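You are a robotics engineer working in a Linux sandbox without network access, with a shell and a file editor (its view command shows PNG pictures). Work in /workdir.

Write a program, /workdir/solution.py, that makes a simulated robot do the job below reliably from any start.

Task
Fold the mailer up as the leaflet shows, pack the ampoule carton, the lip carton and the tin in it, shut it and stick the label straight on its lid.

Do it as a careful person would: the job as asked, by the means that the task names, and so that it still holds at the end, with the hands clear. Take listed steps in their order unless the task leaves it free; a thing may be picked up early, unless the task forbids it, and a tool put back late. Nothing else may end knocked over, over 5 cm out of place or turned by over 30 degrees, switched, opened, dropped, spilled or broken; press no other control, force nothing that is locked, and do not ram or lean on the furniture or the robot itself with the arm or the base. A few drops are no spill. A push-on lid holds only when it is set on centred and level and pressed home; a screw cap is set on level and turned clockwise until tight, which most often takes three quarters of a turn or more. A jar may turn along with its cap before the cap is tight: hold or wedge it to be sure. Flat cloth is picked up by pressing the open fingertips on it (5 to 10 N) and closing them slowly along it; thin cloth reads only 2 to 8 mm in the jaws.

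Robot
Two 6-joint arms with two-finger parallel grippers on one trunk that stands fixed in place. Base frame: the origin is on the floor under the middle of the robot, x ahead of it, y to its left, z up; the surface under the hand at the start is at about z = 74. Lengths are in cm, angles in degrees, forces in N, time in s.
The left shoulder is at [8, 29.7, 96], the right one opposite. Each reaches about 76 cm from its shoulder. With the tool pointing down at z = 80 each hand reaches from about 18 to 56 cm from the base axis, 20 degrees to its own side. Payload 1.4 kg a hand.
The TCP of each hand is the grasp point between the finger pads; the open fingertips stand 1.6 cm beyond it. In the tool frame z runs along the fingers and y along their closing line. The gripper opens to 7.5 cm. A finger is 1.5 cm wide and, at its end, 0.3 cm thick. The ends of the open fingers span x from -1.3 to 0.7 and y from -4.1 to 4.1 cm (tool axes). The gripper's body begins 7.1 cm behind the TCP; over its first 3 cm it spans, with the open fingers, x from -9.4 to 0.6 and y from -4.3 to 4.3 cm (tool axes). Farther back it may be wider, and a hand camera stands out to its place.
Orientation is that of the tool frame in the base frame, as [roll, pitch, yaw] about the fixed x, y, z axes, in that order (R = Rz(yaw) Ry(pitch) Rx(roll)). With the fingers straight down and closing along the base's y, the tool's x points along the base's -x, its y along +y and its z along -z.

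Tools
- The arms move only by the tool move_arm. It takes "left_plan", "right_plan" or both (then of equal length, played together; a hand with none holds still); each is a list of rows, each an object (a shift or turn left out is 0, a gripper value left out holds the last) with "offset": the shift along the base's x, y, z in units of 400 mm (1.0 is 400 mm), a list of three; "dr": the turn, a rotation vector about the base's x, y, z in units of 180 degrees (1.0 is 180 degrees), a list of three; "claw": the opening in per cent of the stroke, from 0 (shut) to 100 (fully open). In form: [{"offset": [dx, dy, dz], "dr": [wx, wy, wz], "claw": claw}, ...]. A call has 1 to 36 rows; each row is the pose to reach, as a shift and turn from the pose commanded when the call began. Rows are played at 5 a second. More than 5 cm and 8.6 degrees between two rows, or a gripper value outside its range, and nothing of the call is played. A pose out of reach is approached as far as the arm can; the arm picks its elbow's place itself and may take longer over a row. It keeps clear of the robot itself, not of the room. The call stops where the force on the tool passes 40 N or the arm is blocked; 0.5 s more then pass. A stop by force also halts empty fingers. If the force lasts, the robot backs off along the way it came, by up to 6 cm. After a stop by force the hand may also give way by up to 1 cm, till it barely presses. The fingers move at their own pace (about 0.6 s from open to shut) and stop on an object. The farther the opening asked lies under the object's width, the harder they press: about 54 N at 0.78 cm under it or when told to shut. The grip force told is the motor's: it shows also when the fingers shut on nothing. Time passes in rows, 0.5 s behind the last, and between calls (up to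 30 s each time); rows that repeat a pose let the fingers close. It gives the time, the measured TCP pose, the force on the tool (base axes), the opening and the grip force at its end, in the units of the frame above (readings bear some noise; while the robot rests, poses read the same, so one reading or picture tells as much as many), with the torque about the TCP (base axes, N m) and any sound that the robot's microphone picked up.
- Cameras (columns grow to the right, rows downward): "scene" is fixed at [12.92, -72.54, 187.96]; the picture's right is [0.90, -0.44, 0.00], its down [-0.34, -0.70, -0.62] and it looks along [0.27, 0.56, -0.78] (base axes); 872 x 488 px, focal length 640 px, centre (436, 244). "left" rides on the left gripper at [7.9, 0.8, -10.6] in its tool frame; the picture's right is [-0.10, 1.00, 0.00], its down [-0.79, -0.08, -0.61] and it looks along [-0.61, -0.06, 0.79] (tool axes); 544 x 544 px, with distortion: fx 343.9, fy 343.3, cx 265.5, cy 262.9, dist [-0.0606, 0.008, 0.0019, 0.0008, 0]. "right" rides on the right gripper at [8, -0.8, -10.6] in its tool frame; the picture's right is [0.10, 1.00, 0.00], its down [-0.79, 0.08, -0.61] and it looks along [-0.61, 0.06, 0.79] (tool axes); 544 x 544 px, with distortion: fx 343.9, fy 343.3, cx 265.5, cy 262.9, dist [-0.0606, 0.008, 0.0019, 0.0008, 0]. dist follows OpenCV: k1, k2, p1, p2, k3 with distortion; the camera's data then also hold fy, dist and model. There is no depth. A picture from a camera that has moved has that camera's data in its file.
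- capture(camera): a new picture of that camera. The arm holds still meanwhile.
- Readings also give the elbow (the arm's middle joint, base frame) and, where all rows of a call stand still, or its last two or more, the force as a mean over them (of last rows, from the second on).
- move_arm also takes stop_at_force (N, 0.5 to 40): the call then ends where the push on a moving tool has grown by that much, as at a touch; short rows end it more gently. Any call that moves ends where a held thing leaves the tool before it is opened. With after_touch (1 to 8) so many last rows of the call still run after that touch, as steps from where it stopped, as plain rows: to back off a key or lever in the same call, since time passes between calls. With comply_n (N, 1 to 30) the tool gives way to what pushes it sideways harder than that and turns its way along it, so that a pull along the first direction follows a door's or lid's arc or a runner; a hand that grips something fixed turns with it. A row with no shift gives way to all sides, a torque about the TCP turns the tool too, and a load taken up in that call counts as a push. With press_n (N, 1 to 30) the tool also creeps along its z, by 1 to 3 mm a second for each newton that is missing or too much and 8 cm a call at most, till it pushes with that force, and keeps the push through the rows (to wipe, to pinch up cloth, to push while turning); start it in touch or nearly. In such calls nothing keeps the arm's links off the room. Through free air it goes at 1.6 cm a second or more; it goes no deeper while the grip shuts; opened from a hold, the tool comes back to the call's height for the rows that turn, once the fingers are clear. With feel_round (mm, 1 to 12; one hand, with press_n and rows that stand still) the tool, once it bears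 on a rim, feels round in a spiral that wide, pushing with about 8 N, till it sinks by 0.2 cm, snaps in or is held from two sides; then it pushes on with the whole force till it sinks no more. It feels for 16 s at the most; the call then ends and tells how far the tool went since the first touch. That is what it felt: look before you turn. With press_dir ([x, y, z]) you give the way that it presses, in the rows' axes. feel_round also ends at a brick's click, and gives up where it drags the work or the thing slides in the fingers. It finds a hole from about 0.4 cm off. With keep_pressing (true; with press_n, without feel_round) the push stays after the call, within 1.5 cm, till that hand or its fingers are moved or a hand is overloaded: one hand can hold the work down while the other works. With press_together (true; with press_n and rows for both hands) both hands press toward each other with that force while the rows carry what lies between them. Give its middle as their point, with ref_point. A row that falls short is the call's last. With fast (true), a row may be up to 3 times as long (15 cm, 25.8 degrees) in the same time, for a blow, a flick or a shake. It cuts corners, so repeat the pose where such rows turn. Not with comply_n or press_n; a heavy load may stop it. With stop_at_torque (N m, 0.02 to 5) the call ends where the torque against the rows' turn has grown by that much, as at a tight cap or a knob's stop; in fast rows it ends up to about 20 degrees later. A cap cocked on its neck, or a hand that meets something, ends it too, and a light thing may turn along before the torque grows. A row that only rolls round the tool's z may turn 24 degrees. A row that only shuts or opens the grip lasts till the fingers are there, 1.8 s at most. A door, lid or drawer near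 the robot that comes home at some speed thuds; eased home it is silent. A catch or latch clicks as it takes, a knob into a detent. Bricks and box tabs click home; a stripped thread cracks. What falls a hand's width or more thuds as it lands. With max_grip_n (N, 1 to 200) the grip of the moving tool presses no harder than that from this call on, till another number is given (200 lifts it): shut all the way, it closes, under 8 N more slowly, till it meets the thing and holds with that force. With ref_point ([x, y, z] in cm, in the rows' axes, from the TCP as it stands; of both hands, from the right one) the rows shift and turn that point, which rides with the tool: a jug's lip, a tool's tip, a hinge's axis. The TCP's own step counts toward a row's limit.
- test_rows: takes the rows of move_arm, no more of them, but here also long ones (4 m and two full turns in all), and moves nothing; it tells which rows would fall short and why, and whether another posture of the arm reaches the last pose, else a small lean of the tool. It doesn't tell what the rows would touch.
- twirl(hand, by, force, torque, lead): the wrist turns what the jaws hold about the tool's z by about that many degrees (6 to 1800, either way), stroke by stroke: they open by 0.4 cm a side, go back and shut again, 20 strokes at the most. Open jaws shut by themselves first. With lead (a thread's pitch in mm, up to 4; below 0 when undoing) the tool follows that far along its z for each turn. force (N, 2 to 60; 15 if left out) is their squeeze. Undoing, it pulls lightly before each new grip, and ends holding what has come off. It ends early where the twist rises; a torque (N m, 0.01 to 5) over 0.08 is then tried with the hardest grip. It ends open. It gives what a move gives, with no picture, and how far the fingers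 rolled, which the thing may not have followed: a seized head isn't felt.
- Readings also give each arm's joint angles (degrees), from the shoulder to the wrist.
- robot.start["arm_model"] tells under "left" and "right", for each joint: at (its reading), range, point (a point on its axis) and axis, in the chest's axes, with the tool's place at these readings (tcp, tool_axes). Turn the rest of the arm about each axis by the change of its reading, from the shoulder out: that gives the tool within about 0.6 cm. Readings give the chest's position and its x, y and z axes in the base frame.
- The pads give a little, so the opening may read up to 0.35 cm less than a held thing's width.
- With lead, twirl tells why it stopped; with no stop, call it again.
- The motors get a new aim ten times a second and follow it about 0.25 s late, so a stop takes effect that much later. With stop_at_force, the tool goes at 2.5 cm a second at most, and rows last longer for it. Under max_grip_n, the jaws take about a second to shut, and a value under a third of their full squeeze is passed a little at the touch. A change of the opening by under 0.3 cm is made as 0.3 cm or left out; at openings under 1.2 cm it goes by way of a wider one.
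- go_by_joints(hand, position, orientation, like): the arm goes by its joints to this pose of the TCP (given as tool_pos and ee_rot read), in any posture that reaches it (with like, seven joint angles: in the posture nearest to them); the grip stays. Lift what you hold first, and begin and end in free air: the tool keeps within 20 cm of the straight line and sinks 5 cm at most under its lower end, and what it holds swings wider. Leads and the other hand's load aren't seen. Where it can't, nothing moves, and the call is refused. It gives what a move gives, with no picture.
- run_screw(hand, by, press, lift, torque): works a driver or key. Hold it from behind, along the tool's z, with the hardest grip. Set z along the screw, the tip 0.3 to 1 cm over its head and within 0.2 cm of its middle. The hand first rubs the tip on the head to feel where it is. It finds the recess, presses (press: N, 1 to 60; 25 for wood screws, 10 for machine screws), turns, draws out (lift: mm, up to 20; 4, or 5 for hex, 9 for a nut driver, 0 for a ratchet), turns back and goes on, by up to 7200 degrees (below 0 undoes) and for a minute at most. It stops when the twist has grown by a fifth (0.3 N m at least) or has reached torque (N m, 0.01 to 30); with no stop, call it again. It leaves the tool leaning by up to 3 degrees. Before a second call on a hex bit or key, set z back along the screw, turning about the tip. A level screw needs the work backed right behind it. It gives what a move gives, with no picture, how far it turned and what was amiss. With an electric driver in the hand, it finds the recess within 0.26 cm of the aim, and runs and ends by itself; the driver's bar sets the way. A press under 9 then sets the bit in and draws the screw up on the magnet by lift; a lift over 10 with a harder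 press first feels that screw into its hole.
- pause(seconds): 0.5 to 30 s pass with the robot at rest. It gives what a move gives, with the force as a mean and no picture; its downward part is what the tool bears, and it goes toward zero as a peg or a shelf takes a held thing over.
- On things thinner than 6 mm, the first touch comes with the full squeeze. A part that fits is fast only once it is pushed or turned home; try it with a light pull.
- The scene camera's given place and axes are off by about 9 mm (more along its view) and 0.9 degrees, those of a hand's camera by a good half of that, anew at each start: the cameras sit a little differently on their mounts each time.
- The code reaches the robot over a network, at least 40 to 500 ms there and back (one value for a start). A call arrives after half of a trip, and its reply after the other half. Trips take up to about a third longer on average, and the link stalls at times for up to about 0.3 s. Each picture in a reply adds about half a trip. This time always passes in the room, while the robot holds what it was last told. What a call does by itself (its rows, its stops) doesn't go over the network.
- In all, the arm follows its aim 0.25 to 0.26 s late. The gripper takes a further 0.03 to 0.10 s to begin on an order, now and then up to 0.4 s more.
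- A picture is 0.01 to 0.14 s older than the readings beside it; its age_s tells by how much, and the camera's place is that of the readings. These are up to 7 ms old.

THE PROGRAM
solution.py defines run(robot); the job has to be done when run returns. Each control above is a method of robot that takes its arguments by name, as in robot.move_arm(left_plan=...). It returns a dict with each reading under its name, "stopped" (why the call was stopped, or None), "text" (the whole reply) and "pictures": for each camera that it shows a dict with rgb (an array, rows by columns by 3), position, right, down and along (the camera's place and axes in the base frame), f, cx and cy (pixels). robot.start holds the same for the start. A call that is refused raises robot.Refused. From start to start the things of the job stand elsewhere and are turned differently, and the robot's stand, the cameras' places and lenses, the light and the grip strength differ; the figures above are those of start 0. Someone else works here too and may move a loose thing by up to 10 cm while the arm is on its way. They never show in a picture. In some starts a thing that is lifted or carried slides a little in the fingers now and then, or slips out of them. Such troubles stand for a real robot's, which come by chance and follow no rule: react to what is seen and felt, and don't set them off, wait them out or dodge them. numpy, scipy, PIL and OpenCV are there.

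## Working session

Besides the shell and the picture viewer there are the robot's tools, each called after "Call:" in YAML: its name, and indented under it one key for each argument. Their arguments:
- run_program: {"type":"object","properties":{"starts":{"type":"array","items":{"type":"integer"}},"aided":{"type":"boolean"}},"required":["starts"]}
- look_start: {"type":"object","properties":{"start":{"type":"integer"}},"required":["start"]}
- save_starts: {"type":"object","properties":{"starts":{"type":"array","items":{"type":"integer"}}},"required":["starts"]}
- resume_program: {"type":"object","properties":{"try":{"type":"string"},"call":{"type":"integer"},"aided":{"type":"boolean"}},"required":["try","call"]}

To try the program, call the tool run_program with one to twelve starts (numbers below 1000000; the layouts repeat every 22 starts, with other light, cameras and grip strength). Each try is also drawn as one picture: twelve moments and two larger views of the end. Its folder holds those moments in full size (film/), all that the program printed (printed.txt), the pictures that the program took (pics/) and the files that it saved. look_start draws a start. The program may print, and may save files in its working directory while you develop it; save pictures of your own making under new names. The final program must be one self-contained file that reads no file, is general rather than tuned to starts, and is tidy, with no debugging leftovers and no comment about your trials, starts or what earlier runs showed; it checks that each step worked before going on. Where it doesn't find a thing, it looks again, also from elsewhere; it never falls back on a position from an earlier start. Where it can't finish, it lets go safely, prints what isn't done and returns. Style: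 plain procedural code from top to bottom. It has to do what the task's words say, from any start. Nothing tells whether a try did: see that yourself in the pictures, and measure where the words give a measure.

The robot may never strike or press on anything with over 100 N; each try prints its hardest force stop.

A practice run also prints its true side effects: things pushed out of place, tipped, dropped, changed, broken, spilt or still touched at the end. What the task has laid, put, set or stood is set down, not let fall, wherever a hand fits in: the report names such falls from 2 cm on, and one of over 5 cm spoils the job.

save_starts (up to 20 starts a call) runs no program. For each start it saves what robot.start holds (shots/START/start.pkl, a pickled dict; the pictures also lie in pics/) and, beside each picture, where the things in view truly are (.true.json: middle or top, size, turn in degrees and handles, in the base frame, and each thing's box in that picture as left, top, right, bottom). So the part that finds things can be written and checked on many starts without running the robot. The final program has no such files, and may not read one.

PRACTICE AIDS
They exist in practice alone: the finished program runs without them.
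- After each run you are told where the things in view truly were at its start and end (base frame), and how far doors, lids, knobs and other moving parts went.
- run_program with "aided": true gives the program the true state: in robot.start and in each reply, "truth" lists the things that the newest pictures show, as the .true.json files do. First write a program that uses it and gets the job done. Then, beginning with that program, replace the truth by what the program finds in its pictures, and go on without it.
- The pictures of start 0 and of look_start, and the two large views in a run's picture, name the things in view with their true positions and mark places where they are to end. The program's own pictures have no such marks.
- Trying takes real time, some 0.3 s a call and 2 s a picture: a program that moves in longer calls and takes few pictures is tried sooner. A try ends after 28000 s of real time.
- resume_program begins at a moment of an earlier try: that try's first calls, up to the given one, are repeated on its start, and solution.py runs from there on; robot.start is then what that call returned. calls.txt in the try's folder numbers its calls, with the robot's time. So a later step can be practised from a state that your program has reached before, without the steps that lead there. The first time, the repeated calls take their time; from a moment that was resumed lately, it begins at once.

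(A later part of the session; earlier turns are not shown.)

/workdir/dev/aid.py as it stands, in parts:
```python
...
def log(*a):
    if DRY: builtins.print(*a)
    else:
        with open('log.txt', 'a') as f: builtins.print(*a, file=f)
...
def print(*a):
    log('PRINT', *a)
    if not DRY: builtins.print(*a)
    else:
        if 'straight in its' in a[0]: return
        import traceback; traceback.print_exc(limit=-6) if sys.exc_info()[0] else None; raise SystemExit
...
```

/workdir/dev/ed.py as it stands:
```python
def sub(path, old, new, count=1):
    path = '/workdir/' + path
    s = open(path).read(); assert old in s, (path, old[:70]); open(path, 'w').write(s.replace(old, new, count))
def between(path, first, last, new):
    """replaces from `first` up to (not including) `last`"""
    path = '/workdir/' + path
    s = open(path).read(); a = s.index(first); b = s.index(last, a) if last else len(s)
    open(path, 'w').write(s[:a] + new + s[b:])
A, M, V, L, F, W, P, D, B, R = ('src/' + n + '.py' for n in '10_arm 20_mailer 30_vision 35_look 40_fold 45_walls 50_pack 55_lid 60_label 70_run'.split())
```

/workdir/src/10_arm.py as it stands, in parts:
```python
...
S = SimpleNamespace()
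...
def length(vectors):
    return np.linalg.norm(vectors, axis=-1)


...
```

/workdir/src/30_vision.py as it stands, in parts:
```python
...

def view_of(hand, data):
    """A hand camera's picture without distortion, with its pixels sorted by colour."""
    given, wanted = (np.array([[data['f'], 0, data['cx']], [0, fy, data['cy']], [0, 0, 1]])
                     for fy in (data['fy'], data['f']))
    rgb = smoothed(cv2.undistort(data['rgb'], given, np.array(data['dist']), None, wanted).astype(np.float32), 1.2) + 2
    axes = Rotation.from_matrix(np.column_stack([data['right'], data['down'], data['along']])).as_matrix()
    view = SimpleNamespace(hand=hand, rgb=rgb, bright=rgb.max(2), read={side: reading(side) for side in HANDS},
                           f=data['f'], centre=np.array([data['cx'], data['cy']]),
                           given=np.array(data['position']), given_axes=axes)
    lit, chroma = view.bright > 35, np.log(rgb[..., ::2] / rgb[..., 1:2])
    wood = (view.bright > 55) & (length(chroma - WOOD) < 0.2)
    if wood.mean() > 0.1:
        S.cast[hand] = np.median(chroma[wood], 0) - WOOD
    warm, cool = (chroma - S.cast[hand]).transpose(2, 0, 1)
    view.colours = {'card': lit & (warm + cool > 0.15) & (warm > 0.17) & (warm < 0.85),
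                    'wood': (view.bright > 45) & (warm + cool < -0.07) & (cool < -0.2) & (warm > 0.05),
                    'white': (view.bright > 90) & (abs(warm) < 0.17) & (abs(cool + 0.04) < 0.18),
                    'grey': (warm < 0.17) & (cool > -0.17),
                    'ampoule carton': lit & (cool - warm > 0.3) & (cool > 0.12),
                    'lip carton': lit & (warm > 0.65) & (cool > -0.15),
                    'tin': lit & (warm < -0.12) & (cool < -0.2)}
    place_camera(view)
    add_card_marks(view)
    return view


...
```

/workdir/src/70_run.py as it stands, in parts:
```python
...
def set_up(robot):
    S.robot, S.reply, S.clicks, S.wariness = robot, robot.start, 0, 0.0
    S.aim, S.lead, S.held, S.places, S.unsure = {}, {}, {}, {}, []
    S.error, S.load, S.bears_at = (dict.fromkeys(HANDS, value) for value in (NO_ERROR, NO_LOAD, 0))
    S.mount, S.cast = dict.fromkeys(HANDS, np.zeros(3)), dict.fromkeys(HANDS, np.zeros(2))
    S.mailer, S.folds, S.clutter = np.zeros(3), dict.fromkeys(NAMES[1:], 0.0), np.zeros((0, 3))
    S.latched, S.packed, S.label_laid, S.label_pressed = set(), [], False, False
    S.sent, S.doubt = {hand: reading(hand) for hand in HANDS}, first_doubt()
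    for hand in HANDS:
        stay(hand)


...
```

View /workdir/v/a.png

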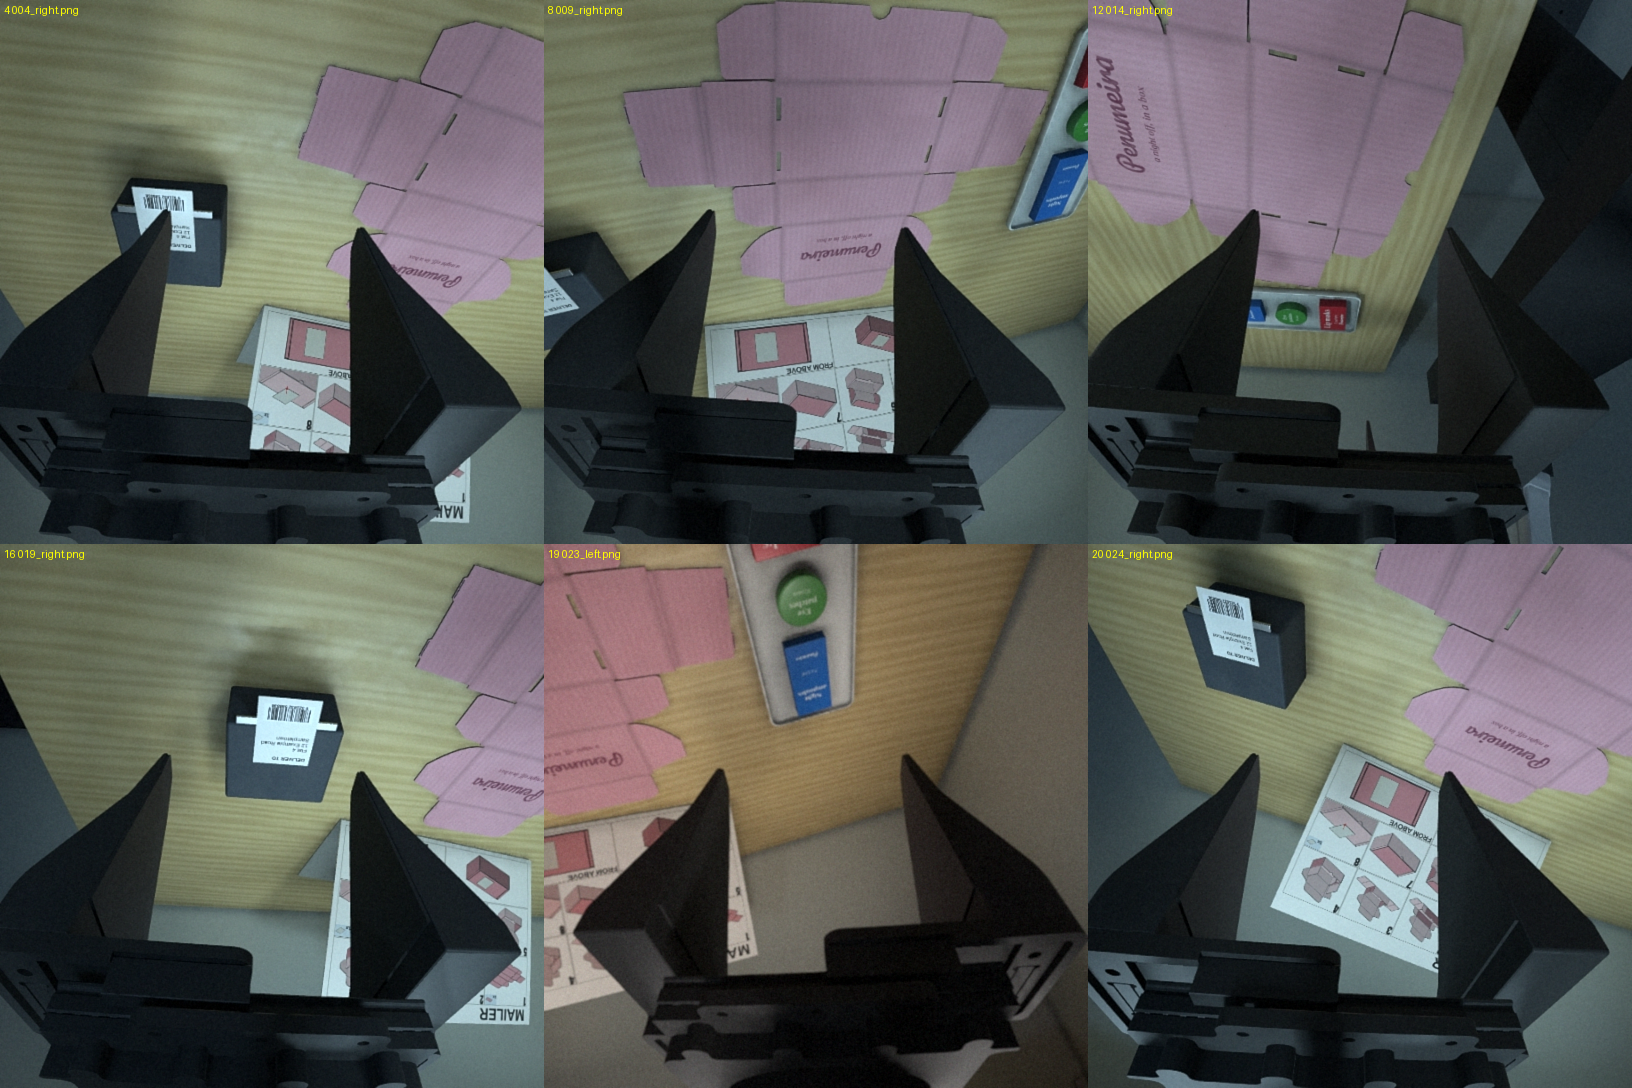

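```bash
cd /workdir && cat > dev/cast.py <<'EOF'
import glob, os, cv2, numpy as np, sys
WOOD = np.array([0.15, -0.37])
seen = {}
for d in sorted(glob.glob('runs/*_start*')):
    k = int(d.split('start')[1])
    if os.path.exists(d + '/pics/004_right.png') and os.path.exists(d + '/pics/003_left.png'): seen[k] = d
rows = []
for k, d in sorted(seen.items()):
    for f in ('003_left', '004_right'):
        rgb = cv2.GaussianBlur(cv2.imread(f'{d}/pics/{f}.png')[..., ::-1].astype(np.float32), (0, 0), 1.2) + 2
        b = rgb.max(2); ch = np.log(rgb[..., ::2] / rgb[..., 1:2])
        m = (b > 55) & (ch[..., 0] - ch[..., 1] > 0.2) & (ch.sum(-1) < 0.25)
        c = np.median(ch[m], 0)
        for _ in range(8):
            w = (b > 55) & (np.linalg.norm(ch - c, axis=-1) < 0.15); c = np.median(ch[w], 0)
        old = (b > 55) & (np.linalg.norm(ch - WOOD, axis=-1) < 0.2)
        rows.append((k, f[4], *(c - WOOD), w.mean(), old.mean(), *(np.median(ch[old], 0) - c if old.any() else (9, 9)), np.median(b[w])))
print(len(rows))
for r in sorted(rows, key=lambda r: -np.hypot(r[2], r[3]))[:24]: print('%4d %s cast %.2f %.2f share %.2f old share %.2f olderr %.2f %.2f bright %.0f' % r)
a = np.array([r[2:] for r in rows]); print(a.mean(0).round(3), a.std(0).round(3), a.min(0).round(2), a.max(0).round(2), np.corrcoef(a[:, 0], a[:, 1])[0, 1])
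EOF
python3 dev/cast.py
```

```text
80
 133 r cast -0.21 0.14 share 0.39 old share 0.00 olderr 0.03 -0.06 bright 127
 115 l cast 0.09 -0.11 share 0.37 old share 0.54 olderr -0.01 0.03 bright 132
 110 r cast -0.05 0.08 share 0.42 old share 0.41 olderr 0.00 -0.00 bright 121
 110 l cast -0.06 0.07 share 0.36 old share 0.35 olderr 0.00 -0.00 bright 141
  16 l cast 0.08 -0.05 share 0.38 old share 0.43 olderr -0.00 0.00 bright 143
 109 r cast -0.07 0.06 share 0.37 old share 0.36 olderr 0.00 -0.00 bright 126
 127 r cast -0.06 0.06 share 0.38 old share 0.38 olderr 0.00 -0.00 bright 143
 103 r cast -0.04 0.07 share 0.41 old share 0.41 olderr 0.00 -0.00 bright 110
 130 r cast -0.04 0.07 share 0.41 old share 0.40 olderr 0.00 -0.00 bright 100
  15 l cast 0.06 -0.05 share 0.38 old share 0.43 olderr -0.00 0.01 bright 144
   2 l cast -0.03 0.07 share 0.34 old share 0.34 olderr 0.00 -0.00 bright 125
 129 r cast -0.04 0.05 share 0.40 old share 0.40 olderr 0.00 -0.00 bright 118
 112 r cast -0.03 0.06 share 0.35 old share 0.35 olderr 0.00 -0.00 bright 121
   8 l cast 0.01 -0.06 share 0.31 old share 0.38 olderr -0.00 0.01 bright 154
   4 l cast -0.06 0.02 share 0.33 old share 0.33 olderr 0.00 0.00 bright 147
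 125 l cast -0.04 0.04 share 0.38 old share 0.38 olderr 0.00 0.00 bright 167
 109 l cast 0.05 -0.01 share 0.31 old share 0.34 olderr -0.00 0.00 bright 127
 103 l cast 0.01 0.05 share 0.38 old share 0.38 olderr -0.00 0.00 bright 121
 100 r cast -0.01 0.05 share 0.37 old share 0.37 olderr 0.00 -0.00 bright 132
  14 r cast -0.04 0.03 share 0.34 old share 0.34 olderr 0.00 0.00 bright 131
   5 r cast 0.01 0.05 share 0.42 old share 0.42 olderr -0.00 -0.00 bright 146
   9 r cast -0.04 0.03 share 0.37 old share 0.38 olderr 0.00 0.00 bright 124
  10 l cast 0.04 -0.02 share 0.30 old share 0.34 olderr -0.00 0.01 bright 183
   7 r cast -0.02 0.04 share 0.43 old share 0.43 olderr 0.00 0.00 bright 125
[-6.00000e-03  2.10000e-02  3.72000e-01  3.75000e-01  0.00000e+00
  0.00000e+00  1.31942e+02] [3.7000e-02 3.3000e-02 4.4000e-02 6.2000e-02 3.0000e-03 8.0000e-03
 1.5444e+01] [-2.100e-01 -1.100e-01  2.600e-01  0.000e+00 -1.000e-02 -6.000e-02
  9.176e+01] [9.0000e-02 1.4000e-01 4.9000e-01 5.4000e-01 3.0000e-02 3.0000e-02
 1.8339e+02] -0.7599079778398474
```

```bash
cd /workdir && python3 - <<'EOF'
import sys; sys.path.insert(0,'dev')
from ed import *
sub(V, '''def view_of(hand, data):
    """A hand camera's picture without distortion, with its pixels sorted by colour."""
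''', '''def chroma_of(rgb):
    return np.log(rgb[..., ::2] / rgb[..., 1:2])


def balance_for(rgb):
    """Gains that make up for a camera's warm or cool cast and for dim light, from a picture that is mostly table."""
    pixels = rgb[rgb.max(2) > np.median(rgb.max(2))][::7]
    casts = np.outer(np.linspace(-0.4, 0.4, 21), (1, -1))
    wood = np.median(pixels[max((length(chroma_of(pixels) - WOOD - cast) < 0.11 for cast in casts), key=np.sum)], 0)
    return np.float32(np.exp(np.insert(WOOD - chroma_of(wood), 1, 0)) * max(100 / wood[1], 1))


def view_of(hand, data):
    """A hand camera's picture without distortion, with its pixels sorted by colour."""
''')
sub(V, '''    axes = Rotation.from_matrix(np.column_stack([data['right']''', '''    if hand not in S.balance:
        S.balance[hand] = balance_for(rgb)
    rgb *= S.balance[hand]
    axes = Rotation.from_matrix(np.column_stack([data['right']''')
sub(V, "view.bright > 35, np.log(rgb[..., ::2] / rgb[..., 1:2])", "view.bright > 35, chroma_of(rgb)")
sub(R, "S.aim, S.lead, S.held, S.places, S.unsure = {}, {}, {}, {}, []", "S.aim, S.lead, S.held, S.places, S.balance, S.unsure = {}, {}, {}, {}, {}, []")
EOF
cat dev/views.py | head -60; cat dev/goods_check.py | head -40; grep -n -B32 -m1 'PRINT' runs/087_start124/log.txt | cut -c1-200
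```

```text
"""exec this: gives src's namespace and views(run) -> (look, view) pairs rebuilt from a run's pictures"""
import glob,pickle,json,sys
from PIL import Image
exec(''.join(open(p).read() for p in sorted(glob.glob('/workdir/src/*.py'))))
np.set_printoptions(precision=2, suppress=True, linewidth=200)
def run_looks(d):
    L=pickle.load(open(d+'/looks.pkl','rb'))
    fs=[f for f in sorted(glob.glob(d+'/pics/*.png')) if not f.split('/')[-1].startswith('000_')][-len(L):]
    return list(zip(L,fs))
def rebuilt(l,f):
    for k,v in l['state'].items(): setattr(S,k,v if k not in('aim','sent') else {h:Way(*w) for h,w in v.items()})
    S.reply=l['reply']; data=json.load(open(f[:-3]+'json')); data['rgb']=np.array(Image.open(f).convert('RGB'))
    return view_of(l['camera'],data)
exec(open('/workdir/dev/vis.py').read())
import re
for run in sys.argv[1:]:
    L=looks(run); txt=open(glob.glob(f'/workdir/runs/{run}')[0]+'/log.txt').read()
    print(run)
    for n,kind,name in re.findall(r'== (\d+)_(take_good|lay_good_left|lay_label|take_label)_?(\S*)', txt):
        ls=[l for l in L if l['call']>int(n)]; name=name.replace('_',' ')
        l=ls[1 if kind=='lay_good_left' else 0]; v=open_look(l)
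        if 'good' in kind:
            t=l['truth'][name]; level=TRAY_FLOOR if kind=='take_good' else stack_height()
            parts=patches(v.colours[name])[:2]
            fs=[fitted_body(v, body_of(name, level), p) for p in parts+[np.vstack(parts) for _ in parts[1:]]]
            p,s=max(fs,key=lambda f:f[1])
            print(' ',kind,name,'d %.1f %.1f %.1f'%(p[0]-t['centre'][0],p[1]-t['centre'][1],wrap(p[2]-t['yaw'],90)), [round(f[1],2) for f in fs], 'Md', (S.mailer[:2]-l['truth']['mailer']['centre'][:2]).round(1))
        elif kind=='take_label': print(' ',kind,find_label([v]),S.places['label'],l['truth']['label']['centre'],l['truth']['label']['yaw'])
        else:
            S.load['right']=NO_LOAD; learn(best_fit(v,[S.mailer],{},NUDGED)); h=Hold(*S.held['right']); r=label_in_hand(v,h); print(' ',kind,np.array(h),r and np.array(r),l['truth']['label'])
            tips=as_true('right',reading('right'))
            for h in (h,r):
                if h: Rl=tips.R @ tool(0,90,-h.yaw,h.spin).T @ about(X,-5); print('    centre',tips.p-Rl@[h.u,h.v,0],'yaw',np.degrees(np.arctan2(Rl[1,0],Rl[0,0])),'tilt',np.degrees(np.arccos(Rl[2,2])))
111-#71 pry_front_wall r tip -5.4 -4.0 4.4 err -0.5 5.5 3.1 F -0 2 -4 g6.04 | 40.2,-12.1,-84 t0 
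112-#72 pry_front_wall r tip -6.0 -3.7 7.5 err -1.2 5.6 4.0 F 0 -0 -3 g4.62 | 40.2,-12.1,-84 t0 
113-#73 pry_front_wall r tip -3.5 -11.1 9.5 err -0.0 0.0 0.1 F -1 -1 -2 g6.02 | 40.2,-12.1,-84 t0 
114-#74 cap r 40.2,-12.1,-84 t0 
115-   fit r ok sh 0.68 st 0.01 n447 cam 0.0 0.0 M 40.2 -12.8 -84 (d -0.0 -0.7 -0.2) fw:1/-0
116-#75 pry_front_wall r tip -4.6 -11.1 1.5 err 0.2 -0.3 0.2 F 3 -2 1 g6.02 | 40.2,-12.1,-84 t0 
117-#76 pry_front_wall r tip -4.7 -11.1 0.2 err 0.1 -0.2 0.1 F -1 1 10 g6.02 | 40.2,-12.1,-84 t0 
118-#77 pry_front_wall r tip -5.1 -9.0 0.3 err -0.3 0.5 0.2 F 0 -12 5 g6.1 | 40.3,-12.1,-83 t0 
119-#78 pry_front_wall r tip -4.9 -8.8 0.4 err -0.1 0.1 0.2 F -7 -6 0 g6.1 | 40.5,-12.1,-83 t0 
120-#79 pry_front_wall r tip -7.0 -2.3 5.5 err -2.2 6.4 2.8 F -2 1 -2 g4.56 | 40.8,-12.2,-82 t0 
121-#80 pry_front_wall r tip -6.0 -0.5 7.6 err -1.2 5.3 1.7 F 0 -3 1 g3.16 | 40.8,-12.2,-82 t0 
122-#81 pry_front_wall r tip -4.6 -10.9 9.1 err 0.2 -0.1 -0.1 F -2 4 -0 g6.04 | 40.8,-12.2,-82 t0 
123-#82 cap r 40.8,-12.2,-82 t0 
124-   fit r ok sh 0.71 st 0.00 n379 cam 0.0 0.0 M 40.7 -12.6 -81 (d -0.1 -0.4 0.6) fw:1/0
125-#83 pry_front_wall r tip -3.9 -11.1 1.4 err 0.2 -0.1 -0.2 F 4 -4 1 g6.04 | 40.8,-12.2,-82 t0 
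126-#84 pry_front_wall r tip -4.2 -10.9 0.5 err -0.1 0.1 0.0 F 2 1 10 g6.0 | 40.8,-12.2,-81 t0 
127-#85 pry_front_wall r tip -4.1 -9.4 0.6 err -0.1 0.3 0.1 F 2 -11 6 g6.09 | 40.8,-12.2,-81 t0 
128-#86 pry_front_wall r tip -4.8 -9.1 1.5 err 0.1 0.2 0.2 F -1 -4 3 g6.09 | 40.9,-12.2,-81 t0 fw:5
129-#87 pry_front_wall r tip -4.6 -9.5 3.3 err 0.3 -0.3 -0.3 F 2 -10 -5 g4.64 | 41.1,-12.2,-80 t5 bw:5 fw:8
130-#88 pry_front_wall r tip -4.1 -9.4 4.9 err 0.7 -3.3 -1.6 F 2 -14 -0 g3.23 | 41.5,-12.3,-78 t10 bw:10 fw:14 low:2
131-#89 pry_front_wall r tip -3.9 -10.8 9.9 err 0.1 0.1 0.2 F 1 -1 -2 g5.98 | 41.3,-12.3,-79 t0 
132-#90 cap r 41.3,-12.3,-79 t0 
133-   fit r ok sh 0.72 st 0.01 n387 cam 0.0 0.0 M 41.2 -12.8 -78 (d -0.1 -0.5 0.6) fw:1/-0
134-#91 pry_front_wall r tip -4.8 -11.1 1.3 err 0.0 -0.3 -0.0 F 2 -2 0 g5.98 | 41.3,-12.3,-79 t0 
135-#92 pry_front_wall r tip -5.0 -11.1 0.2 err -0.2 -0.2 0.1 F -1 2 10 g5.98 | 41.3,-12.3,-79 t0 
136-#93 pry_front_wall r tip -5.0 -9.0 0.3 err -0.2 0.5 0.1 F 2 -13 5 g6.09 | 41.4,-12.3,-78 t0 
137-#94 pry_front_wall r tip -5.0 -8.9 0.4 err -0.2 0.0 0.1 F -5 -9 2 g6.09 | 41.4,-12.3,-78 t0 
138-#95 pry_front_wall r tip -4.8 -9.3 2.5 err 0.0 -0.6 -0.2 F -0 -12 -3 g4.69 | 41.6,-12.3,-77 t4 bw:4 fw:10
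139-#96 pry_front_wall r tip -5.0 -5.3 6.1 err -0.2 0.5 0.2 F 1 -7 -1 g3.18 | 41.8,-12.4,-76 t0 fw:8
140-#97 pry_front_wall r tip -4.7 -11.0 9.2 err 0.1 -0.1 0.1 F 0 2 -1 g6.02 | 41.8,-12.4,-76 t0 fw:8
141-#98 cap r 41.8,-12.4,-76 t0 fw:8
142-   fit r ok sh 0.74 st 0.01 n357 cam 0.0 0.0 M 41.7 -12.8 -76 (d -0.1 -0.4 -0.2) fw:9/8
143:PRINT Trying again, as the front wall did not come off the table.
```

```bash
cd /workdir && sed -n 1,368p src/40_fold.py
```

```text
# ---------------------------------------------------------------- laying the blank straight

BEST_X = 38.5
# Inner corners of the blank that face each other, with room for a fingertip of the left and of the right hand.
FACING_CORNERS = [[(15.7, -6.25, 0), (-15.7, 6.25, 0)], [(9.35, 23.45, 0), (-15.7, -6.25, 0)],
                  [(9.35, 23.45, 0), (0, -12, 0)]]
CORNER_PAIRS = np.array([np.multiply(pair, (side, 1, 1))[::order]
                         for side, order, pair in product((1, -1), (1, -1), FACING_CORNERS)])


def cramped(pose, room, us, vs):
    return max(room - room_at(placed(pose, [*product(us, vs, [0])])).min(), 0)


def far_off(pose, hand, place, most):
    return max(length((at(hand, (*place, 0), TOOL_DOWN, pose=pose).p - shoulder(hand))[:2]) - most, 0)


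def too_near(pose, least, us, v):
    """By how much these places lie too near the robot's body."""
    return max(least - placed(pose, [(u, v, 0) for u in us])[:, 0].min(), 0)


def wrung(pose, hand, place, R):
    """By how much a hand that works in this posture comes too near its joints' limits, or stretches its arm."""
    q = joints_of(hand, [at(hand, place, R, pose=pose)], S.error[hand])
    return max(12 - limit_margin(q), 0) ** 2 / 7 + 0.25 * max(50 - q[0, 2], 0)


def nearer_hand(pose):
    return 'right' if pose[1] < 0 else 'left'


def askew(pose):
    return 0.5 * abs(pose[0] - BEST_X) + 0.15 * abs(pose[1]) + 0.15 * abs(pose[2] + 90)


# Costs for a pose of the mailer that leaves too little room for a piece of work, or puts it out of reach.

def unfit_for_front_wall(pose):
    """The blank lies either with room for a finger before the wall, or with the wall over the table's edge."""
    x, hand = max(S.edge + (8.5 if S.edge >= 29.5 else 15.2), BEST_X), nearer_hand(pose)
    return (3 * max(abs(pose[0] - x) - 0.3, 0) + 2 * max(BEST_X - 0.5 - pose[0], 0)
            + 0.7 * max(abs(wrap(pose[2] + 90)) - 1, 0) + far_off(pose, OTHER[hand], (4, 4), 49)
            + far_off(pose, hand, (0, -8), 45) + 2 * max(2 - blank_room(pose), 0))


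def unfit_for_front_ears(pose):
    return 3 * too_near(pose, 31, (-EAR_U, EAR_U), -6) + 2 * cramped(pose, 2, (-16, 16, 22), (-11, -6))


def unfit_for_back_ears(pose):
    return (3 * cramped(pose, 3, (-17, 18, 24), (5, 12))
            + sum(2 * far_off(pose, hand, (16, 8.5), 50) + 2 * far_off(pose, hand, (4, 4), 53) for hand in HANDS))


def unfit_for_left_wall(pose):
    return (3 * cramped(pose, 5, [-FLAP_U], (-3, 0, 3)) + 3 * far_off(pose, 'right', (EAR_U, 10.5), 46.5)
            + 2 * far_off(pose, 'left', (3, 0), 52) + 3 * too_near(pose, 36.5, (-26, -FLOOR_U), 0)
            + wrung(pose, 'left', (9, ROLL_V, 7), tool(63, ROLL_TILT)))


def unfit_for_right_wall(pose):
    return (3 * cramped(pose, 4, (26, 31, 36), (-5, 0, 5, 9)) + 2 * far_off(pose, 'left', (3, 0), 47)
            + 2 * far_off(pose, 'right', (FLOOR_U, 3), 50) + 3 * too_near(pose, 36.5, (-FLOOR_U, 26), 0)
            + wrung(pose, 'right', (9, ROLL_V, 7), tool(63, ROLL_TILT)))


def unfit_for_lid(pose):
    postures = [(hand, (19, 8.5, 15.5), tool(60, spin=90)) for hand in HANDS]
    postures += [('right', (6, 9, 27), tool(52, spin=90)), ('left', (2, 5.5, 22), about(X, -8) @ tool(35, spin=90))]
    return (0.8 * max(35 - abs(S.places['label'][1] - pose[1]), 0) + 3 * too_near(pose, 36.5, (-FLOOR_U, FLOOR_U), 0)
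            + sum(wrung(pose, *posture) for posture in postures))


def blank_room(pose):
    return room_at(placed(pose, BLANK_OUTLINE)).min()


def next_pose(goal):
    """Where the next drag should take the blank: nearer to the goal, clear of the other things, on the table."""
    turn = wrap(goal[2] - S.mailer[2])
    goal = np.r_[goal[:2], S.mailer[2] + turn]
    rooms = [blank_room(pose) for pose in np.linspace(S.mailer, goal, 6)]
    if abs(turn) <= 15 or abs(turn) <= 50 and min(rooms) > min(rooms[0], rooms[-1], 2.5) - 1:
        return goal
    turn /= max(np.ceil(abs(turn) / 48), 2)

    def cost(pose):
        total = 0.2 * length(pose[:2] - goal[:2]) + 0.2 * awkwardness(drag_tracks(CORNER_PAIRS, pose)).min()
        for passed in [*np.linspace(S.mailer, pose, 5)[1:], pose + (0, 0, 0.35 * turn)]:
            nearest = placed(passed, BLANK_OUTLINE)[:, 0].min()
            total += 0.5 * max(5.5 - blank_room(passed), 0) ** 2 + max(S.edge - 9 - nearest, 0) + max(11 - nearest, 0)
        return total
    shifts = np.arange(-12.5, 12.6, 1.25)
    return min(map(np.array, product(goal[0] + shifts, goal[1] + shifts, [S.mailer[2] + turn])), key=cost)


def drag_tracks(pairs, target):
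    """The ways of these pairs of corners over the table, by step, pair and hand."""
    return np.array([placed(pose, pairs) for pose in np.linspace(S.mailer, target, 6)])


def awkwardness(tracks):
    reach = np.maximum(length(tracks[..., :2] - [(37, 14), (37, -14)]) - 5, 0) ** 2 / 10
    off_table = np.maximum(max(S.edge + 2.5, 23.5) - tracks[..., 0], 0)
    blocked = np.maximum(4 - room_at(tracks.reshape(-1, 3)), 0).reshape(reach.shape)
    blocked = blocked + np.maximum(17 - length(tracks[..., :2] - S.places['feeder'][:2]), 0)
    crossed = np.maximum(12 - (tracks[..., 0, 1] - tracks[..., 1, 1]), 0)
    return (reach + 9 * off_table + 3 * blocked).max(0).sum(1) + 3 * crossed.max(0)


def drag_ways(hand, pair, target, lean, forward, yaw):
    """A shut finger comes down beside the blank, slides into a corner and takes it along, against the other hand."""
    R, k = tool(lean, forward, yaw), HANDS.index(hand)
    tracks, mirrored = drag_tracks(pair, target), about(Z, -90) * (OUTWARD[hand], 1, 0)
    first, last = (placed(pose, pair[k] + 1.1 * np.sign(pair[k])) for pose in (S.mailer, target))
    ahead, across = np.gradient(tracks[:, k], axis=0) @ mirrored, (tracks[:, 1 - k] - tracks[:, k]) @ mirrored
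    squeezes = 4.5 * across / length(across)[:, None] - 4 * Z
    pushes = squeezes + 2 * ahead / np.maximum(length(ahead), 0.15)[:, None]
    steps = [(first, 9, 0 * Z), (first, 1.5, 0 * Z), (first, 0, 0 * Z), (first, 0, -4 * Z),
             (tracks[0, k], 0, squeezes[0]), *((p, 0, push) for p, push in zip(tracks[:, k], pushes)),
             (tracks[-1, k], 0, squeezes[-1]), (last, 0.2, 0 * Z), (last, 1, 0 * Z)]
    return [at(hand, (0, 0, dip(R) + z), R, push=push, pose=(*p[:2], -90)) for p, z, push in steps]


def plan_drag(pair, target):
    """A drag's trouble, its aim and the hands' postures. It aims a little too far, for the fingers' play."""
    target = target + (target - S.mailer) / max(length(placed(target, pair) - placed(S.mailer, pair)).mean(), 0.5)
    postures, cloud, other, cost = {}, obstacles(), None, 0
    for hand in HANDS:
        postures[hand], least = least_trouble(
            hand, lambda **posture: drag_ways(hand, pair, target, **posture), cloud, other,
            lean=(5, 12, -3, 20), forward=(5, 12, -3, 20, -10, 28), yaw=(0, 20, 40, 70, -35))
        other, cost = swept(hand, drag_ways(hand, pair, target, **postures[hand])), cost + least
    return cost, target, postures


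def drag(target):
    """The hands slide the flat blank toward the target by two inner corners. Tells the pose it should have now."""
    pairs = CORNER_PAIRS[(CORNER_PAIRS[..., 0] != 0).all(1) | (edge_height('front wall') < 0.8)]
    drags = [(pair, S.mailer + share * (target - S.mailer), 25 * (1 - share))
             for pair, share in product(pairs, (1, 0.6))]
    pair, wanted, _ = cheapest(drags, lambda drag: awkwardness(drag_tracks(drag[0][None], drag[1]))[0] + drag[2],
                               lambda drag: 2 * max(plan_drag(*drag[:2])[0] - 7, 0), 6)[0]
    cost, target, postures = plan_drag(pair, wanted)
    if cost >= 1000:
        raise Failed('the hands find no way to move the blank')
    arrive({hand: drag_ways(hand, pair, target, **postures[hand])[0] for hand in HANDS})
    for hand in HANDS:
        look(hand)
    plans = {hand: drag_ways(hand, pair, target, **postures[hand]) for hand in HANDS}
    together({hand: ways[:2] for hand, ways in plans.items()}, 3, settle=0)
    together({hand: ways[2:4] for hand, ways in plans.items()}, 0.6, settle=0)
    if move({hand: ways[4:] for hand, ways in plans.items()}, 1.0, settle=0):
        S.mailer = target
    together({hand: [shifted(S.aim[hand], 9 * Z)] for hand in HANDS}, 3, settle=0)
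    return wanted


def lay_straight():
    def unfit(pose):
        return unfit_for_front_wall(pose) + 0.3 * (unfit_for_back_ears(pose) + unfit_for_left_wall(pose) + askew(pose))
    goal = min(map(np.array, product(np.arange(36, 50, 0.5), np.arange(-22, 22), [-90])), key=unfit)
    shortfall = np.zeros(3)
    for tries in range(9):
        if unfit_for_front_wall(S.mailer) < unfit_for_front_wall(goal) + 2.5 + 0.5 * tries:
            return
        target = drag(next_pose(goal) + shortfall) - shortfall
        if not find_mailer([picture(hand) for hand in HANDS]) and not find_mailer(look_from(LOOKOUTS[1:2])):
            raise Failed('the blank was lost from sight')
        shortfall[:2] = np.clip(shortfall + 0.7 * (target - S.mailer), -2.2, 2.2)[:2]
    raise Failed('the blank could not be laid straight')


# ---------------------------------------------------------------- creasing flaps that lie on the table

def hold_down(hand, places, avoid, sweeps=(), push=(0, 0, -21), tight=False):
    """Presses the mailer on the table with the shut fingers, out of the way of the other hand's waypoints.

    Where that is tight, only the hand's pressing pose is kept out of their way, but by a wider berth.
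    """
    def make(place, lean, forward, turn):
        R = tool(lean, forward, *turn)
        return [at(hand, (*place, z + CARD + dip(R)), R, push=share * np.array(push))
                for z, share in ((9, 0), (1.8, 0), (-0.1, 0), (-0.1, 1))]
    chosen = choose(hand, lambda **choice: make(**choice)[3 * tight:], obstacles(sweeps=sweeps),
                    swept(OTHER[hand], avoid, 1.5 * tight),
                    place=places, lean=(20, 30, 10, 40, 48), forward=(10, 0, 20, -10, -20),
                    turn=((0, 0), (0, 45), (0, 90), (0, 20), (-25, 0), (25, 0), (25, 90), (-50, 0)))
    arrive({hand: make(**chosen)[0], OTHER[hand]: avoid[0]})
    look(hand)
    ways = make(**chosen)
    stroke(hand, ways[:2], cm=3, settle=0)
    stroke(hand, ways[2:], cm=0.7)


def let_go(hand):
    here = S.aim[hand]
    stroke(hand, [shifted(here, 0.3 * Z), shifted(here, 8.5 * Z)], cm=2.5, settle=0)


# The height of an edge that a finger can get under.
RAISED = 1.5
# A flap that lies on the table: a point of its hinge, the way it runs from there and how far.
Flap = namedtuple('Flap', 'hinge runs span')


def round_hinge(flap, angle, radius, behind=0.45, lowest=0.5):
    """The place just behind the flap's outer face at this angle and distance from its hinge."""
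    c, s = cos_sin(angle)
    place = flap.hinge + flap.runs * (radius * c + behind * s)
    return place + Z * max(CARD / 2 + radius * s - behind * c, lowest)


def leaning(flap, R, lean):
    return about(np.cross(flap.runs, Z), -lean) @ R


def pry_ways(hand, flap, R, floor=0.0, edge=0.0):
    """The upright finger meets the table beside the flap, pushes on its edge and lifts it by friction."""
    def beside(out, z, inward=0, down=0):
        return at(hand, flap.hinge + flap.runs * (flap.span + 0.3 + out) + z * Z, R,
                  push=-inward * flap.runs - down * Z)
    lift = []
    for angle in np.linspace(0, 48, 4):
        c, s = cos_sin(angle)
        place = flap.hinge + flap.runs * (0.3 + edge + flap.span * c) + Z * (floor + 0.3 + flap.span * s)
        lift.append(at(hand, place, R, push=-7.5 * (c * flap.runs + 0.3 * s * Z)))
    return SimpleNamespace(over=[beside(1.3, 9), beside(1.3, 3)],
                           touch=[beside(1.3, dip(R)), beside(1.3, dip(R) - 0.1, down=6)],
                           push=[beside(1.3, floor, 2, 4), beside(0, floor, 10, 4), beside(0, floor, 7.5, 3)],
                           lift=lift,
                           leave=[beside(0.5, 0.75 * flap.span + 0.5), beside(1.8, 0.6 * flap.span)])


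def joined(parts):
    return [way for ways in vars(parts).values() for way in ways]


def pry(hand, flap, R):
    ways = pry_ways(hand, flap, R)
    stroke(hand, ways.over[1:] + ways.touch, cm=0.8)
    floor = tip_on_mailer(hand)[2]
    stroke(hand, pry_ways(hand, flap, R, floor).push, cm=0.6)
    edge = np.clip((tip_on_mailer(hand) - flap.hinge) @ flap.runs - flap.span - 0.3, -0.8, 0.8)
    ways = pry_ways(hand, flap, R, floor, edge)
    stroke(hand, ways.lift, cm=1.6, settle=0)
    stroke(hand, ways.leave + ways.over[1:], cm=2)


def plan_pry(hand, name, flap, postures, other=None):
    return choose(hand, lambda R: joined(pry_ways(hand, flap, R)), obstacles(without=[name]), other, R=postures)['R']


def pry_up(hand, name, flap, postures, hold_places, then=(), sweeps=()):
    """Lifts a flap's edge while the other hand holds the blank down, clear also of the waypoints that follow."""
    R = plan_pry(hand, name, flap, postures)
    hold_down(OTHER[hand], hold_places, [*joined(pry_ways(hand, flap, R)), *then], sweeps)
    stroke(hand, pry_ways(hand, flap, R).over, cm=3)
    look(hand, spread=STILL)
    for _ in range(5):
        if edge_height(name) < RAISED:
            pry(hand, flap, R)
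            look(hand, {name: (S.folds[name], 16)})
    if edge_height(name) < RAISED:
        raise Failed(f'the {name} did not come off the table')


def scoop_ways(hand, flap, R, leans):
    """The leaning finger gets under the raised edge and carries the flap round its hinge until it lies flat."""
    def way(angle, distance, push=(0, 0, 0)):
        tilted = leaning(flap, R, np.interp(angle, (0, 70), leans))
        return at(hand, round_hinge(flap, angle, distance, lowest=dip(tilted) + 0.15), tilted, push=push)
    span, radius = flap.span, 3.5
    return SimpleNamespace(
        enter=[way(30, span + 3), way(0, span + 1.5), way(0, span - 0.6), way(20, span - 0.9), way(40, span - 1.4)],
        carry=[way(angle, radius) for angle in np.linspace(60, 172, 8)] + [way(175, radius, -4 * Z)],
        leave=[way(150, radius), way(120, radius), way(95, radius + 0.5), way(72, span + 0.5), way(62, span + 4)])


# From this angle on the shut fingers can get under the front wall.
PRIED = 26
# Ways to pry up the front wall: the push, and the hand's lean, yaw and forward tilt at first, rocked and lifting.
ROCKING = (8.5, (-3, 14, 8), (28, 14, 8), (28, -4, 20))
WIDE_ROCKING = (9, (-3, 24, 3), (30, 24, 3), (30, -4, 20))
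RUBBING = (11, (0, 0, 2), (8, 0, 2), (8, 0, 2))


def front_wall_pry_ways(hand, u, manner=ROCKING, floor=0.0, edge=0.0):
    """The pad of one open finger meets the wall's edge. Rocked on its corner, the finger becomes a ramp under it."""
    def way(radius, z, inward, down, posture, gap=6):
        lean, yaw, forward = posture
        R = about(Z, -yaw) @ about(X, forward) @ tool(lean, spin=90)
        place = (u + 0.55 * (1 - cos_sin(lean)[0]), -FLOOR_V - radius, z + 0.5 * abs(R[2, 0]))
        return at(hand, place, R, gap, inward * Y - down * Z, finger=-Y)
    push, first, rocked, ramp = manner
    lift = [way(edge + WALL * c - 0.1, floor - 0.7 + WALL * s, push * (1 - 0.45 * s), -2 * s, ramp, 6 - 3 * s)
            for c, s in map(cos_sin, range(14, 71, 14))]
    return SimpleNamespace(
        over=[way(8.2, 9, 0, 0, rocked), way(8.2, 3, 0, 0, rocked), way(8.2, 1.2, 0, 0, first)],
        touch=[way(8.2, 0.1, 0, 0, first), way(8.2, 0, 0, 6, first)],
        push=[way(8.2, floor, 2, 4, first), way(6.9, floor, push + 1, 4, first), way(6.9, floor, push, 4, first)],
        rock=[way(WALL + edge, floor, push, 3, posture) for posture in (rocked, ramp)],
        under=[way(8.2, 0.9, 0, 0, ramp), way(6.9, 0.8, 2, 0, ramp)], lift=lift,
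        leave=[way(5, 7, 0, 0, ramp, 3.2), way(8.2, 9, 0, 0, rocked)])


def pry_front_wall(hand, u, manner):
    ways = front_wall_pry_ways(hand, u, manner)
    raised = S.folds['front wall'] > 14
    if raised:
        stroke(hand, ways.over[:2] + ways.under, cm=1.8)
    else:
        stroke(hand, ways.over, cm=3, settle=0)
        stroke(hand, ways.touch, cm=0.7)
        floor = tip_on_mailer(hand)[2] - ways.touch[1].p[2] + TABLE
        stroke(hand, front_wall_pry_ways(hand, u, manner, floor).push, cm=0.6)
        edge = np.clip((S.aim[hand].p - as_true(hand, reading(hand)).p) @ about(Z, S.mailer[2])[:, 1], -0.8, 0.8)
        ways = front_wall_pry_ways(hand, u, manner, floor, edge)
        stroke(hand, ways.rock, settle=0)
    stroke(hand, ways.lift[:2], settle=0)
    if raised or felt(hand) @ ways.lift[1].push > 2 * length(ways.lift[1].push):
        stroke(hand, ways.lift[2:], settle=0)
    stroke(hand, ways.leave, cm=2)


def front_wall_fold_ways(hand, u, lean, forward):
    """The shut fingers carry the raised wall over nearly onto the floor, so that it springs back to upright."""
    def way(angle, radius=5.0, force=0.0):
        c, s = cos_sin(angle)
        place = round_hinge(Flap(np.array([u, -FLOOR_V, 0]), -Y, WALL), angle, radius)
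        return at(hand, place, tool(lean, np.interp(radius, (5, 8), (28, forward)), spin=90),
                  push=force * (s * Y + c * Z))
    return SimpleNamespace(
        enter=[way(50, 12), way(20, 8.5), way(15, 6.5), way(40, 5.8, 3)],
        carry=[way(angle, force=angle / 20) for angle in (60, 80, 100, 120, 140, 158, 171)] + [way(171, force=13)],
        leave=[way(171, force=6), way(150, force=4), way(120, force=2), way(95), way(80), way(70, 8), way(70, 11)])


def fold_front_wall():
    """The nearer hand works beside the wall's notch. The other holds the floor down, short of the slots at its end."""
    parts = S.unsure = ['front wall', 'left front ear', 'right front ear']
    if S.folds['front wall'] < PRIED:
        lay_straight()
    hand = nearer_hand(S.mailer)
    u = min((-2.4, -3.5, -4.8), key=lambda u: abs(at(hand, (u, 0, 0), TOOL_DOWN).p[1] + OUTWARD[hand]))
    chosen = choose(hand, lambda **choice: joined(front_wall_fold_ways(hand, **choice)), obstacles(without=parts), None,
                    u=(2.1 if u > -3 else -3.6,), lean=(28, 20), forward=(18, 10, 3))
    path = [way for manner in (ROCKING, WIDE_ROCKING) for way in joined(front_wall_pry_ways(hand, u, manner))]
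    path += joined(front_wall_fold_ways(hand, **chosen))
    hold_down(OTHER[hand], [(min(5 - u, 8.0), v) for v in (3, 3.6, 4.2)], path,
              [{'front wall': angle} for angle in (75, 130, 165)], (0, -4, -22), tight=True)
    look(hand)
    for manner in (ROCKING, WIDE_ROCKING, RUBBING, ROCKING, RUBBING):
        if S.folds['front wall'] < PRIED and abs(wrap(S.mailer[2] + 90)) < 15:
            pry_front_wall(hand, u, manner)
            look(hand, {'front wall': (S.folds['front wall'], 15, 33)})
    if S.folds['front wall'] < PRIED:
        raise Failed('the front wall did not come off the table')
    ways = front_wall_fold_ways(hand, **chosen)
    stroke(hand, ways.enter[:2], cm=2.5, settle=0)
    stroke(hand, ways.enter[2:] + ways.carry, settle=4)
    stroke(hand, ways.leave, cm=1.6)
    look(hand, {'front wall': (60, 88), 'left front ear': (-38,), 'right front ear': (-38,)})
    let_go(OTHER[hand])
```

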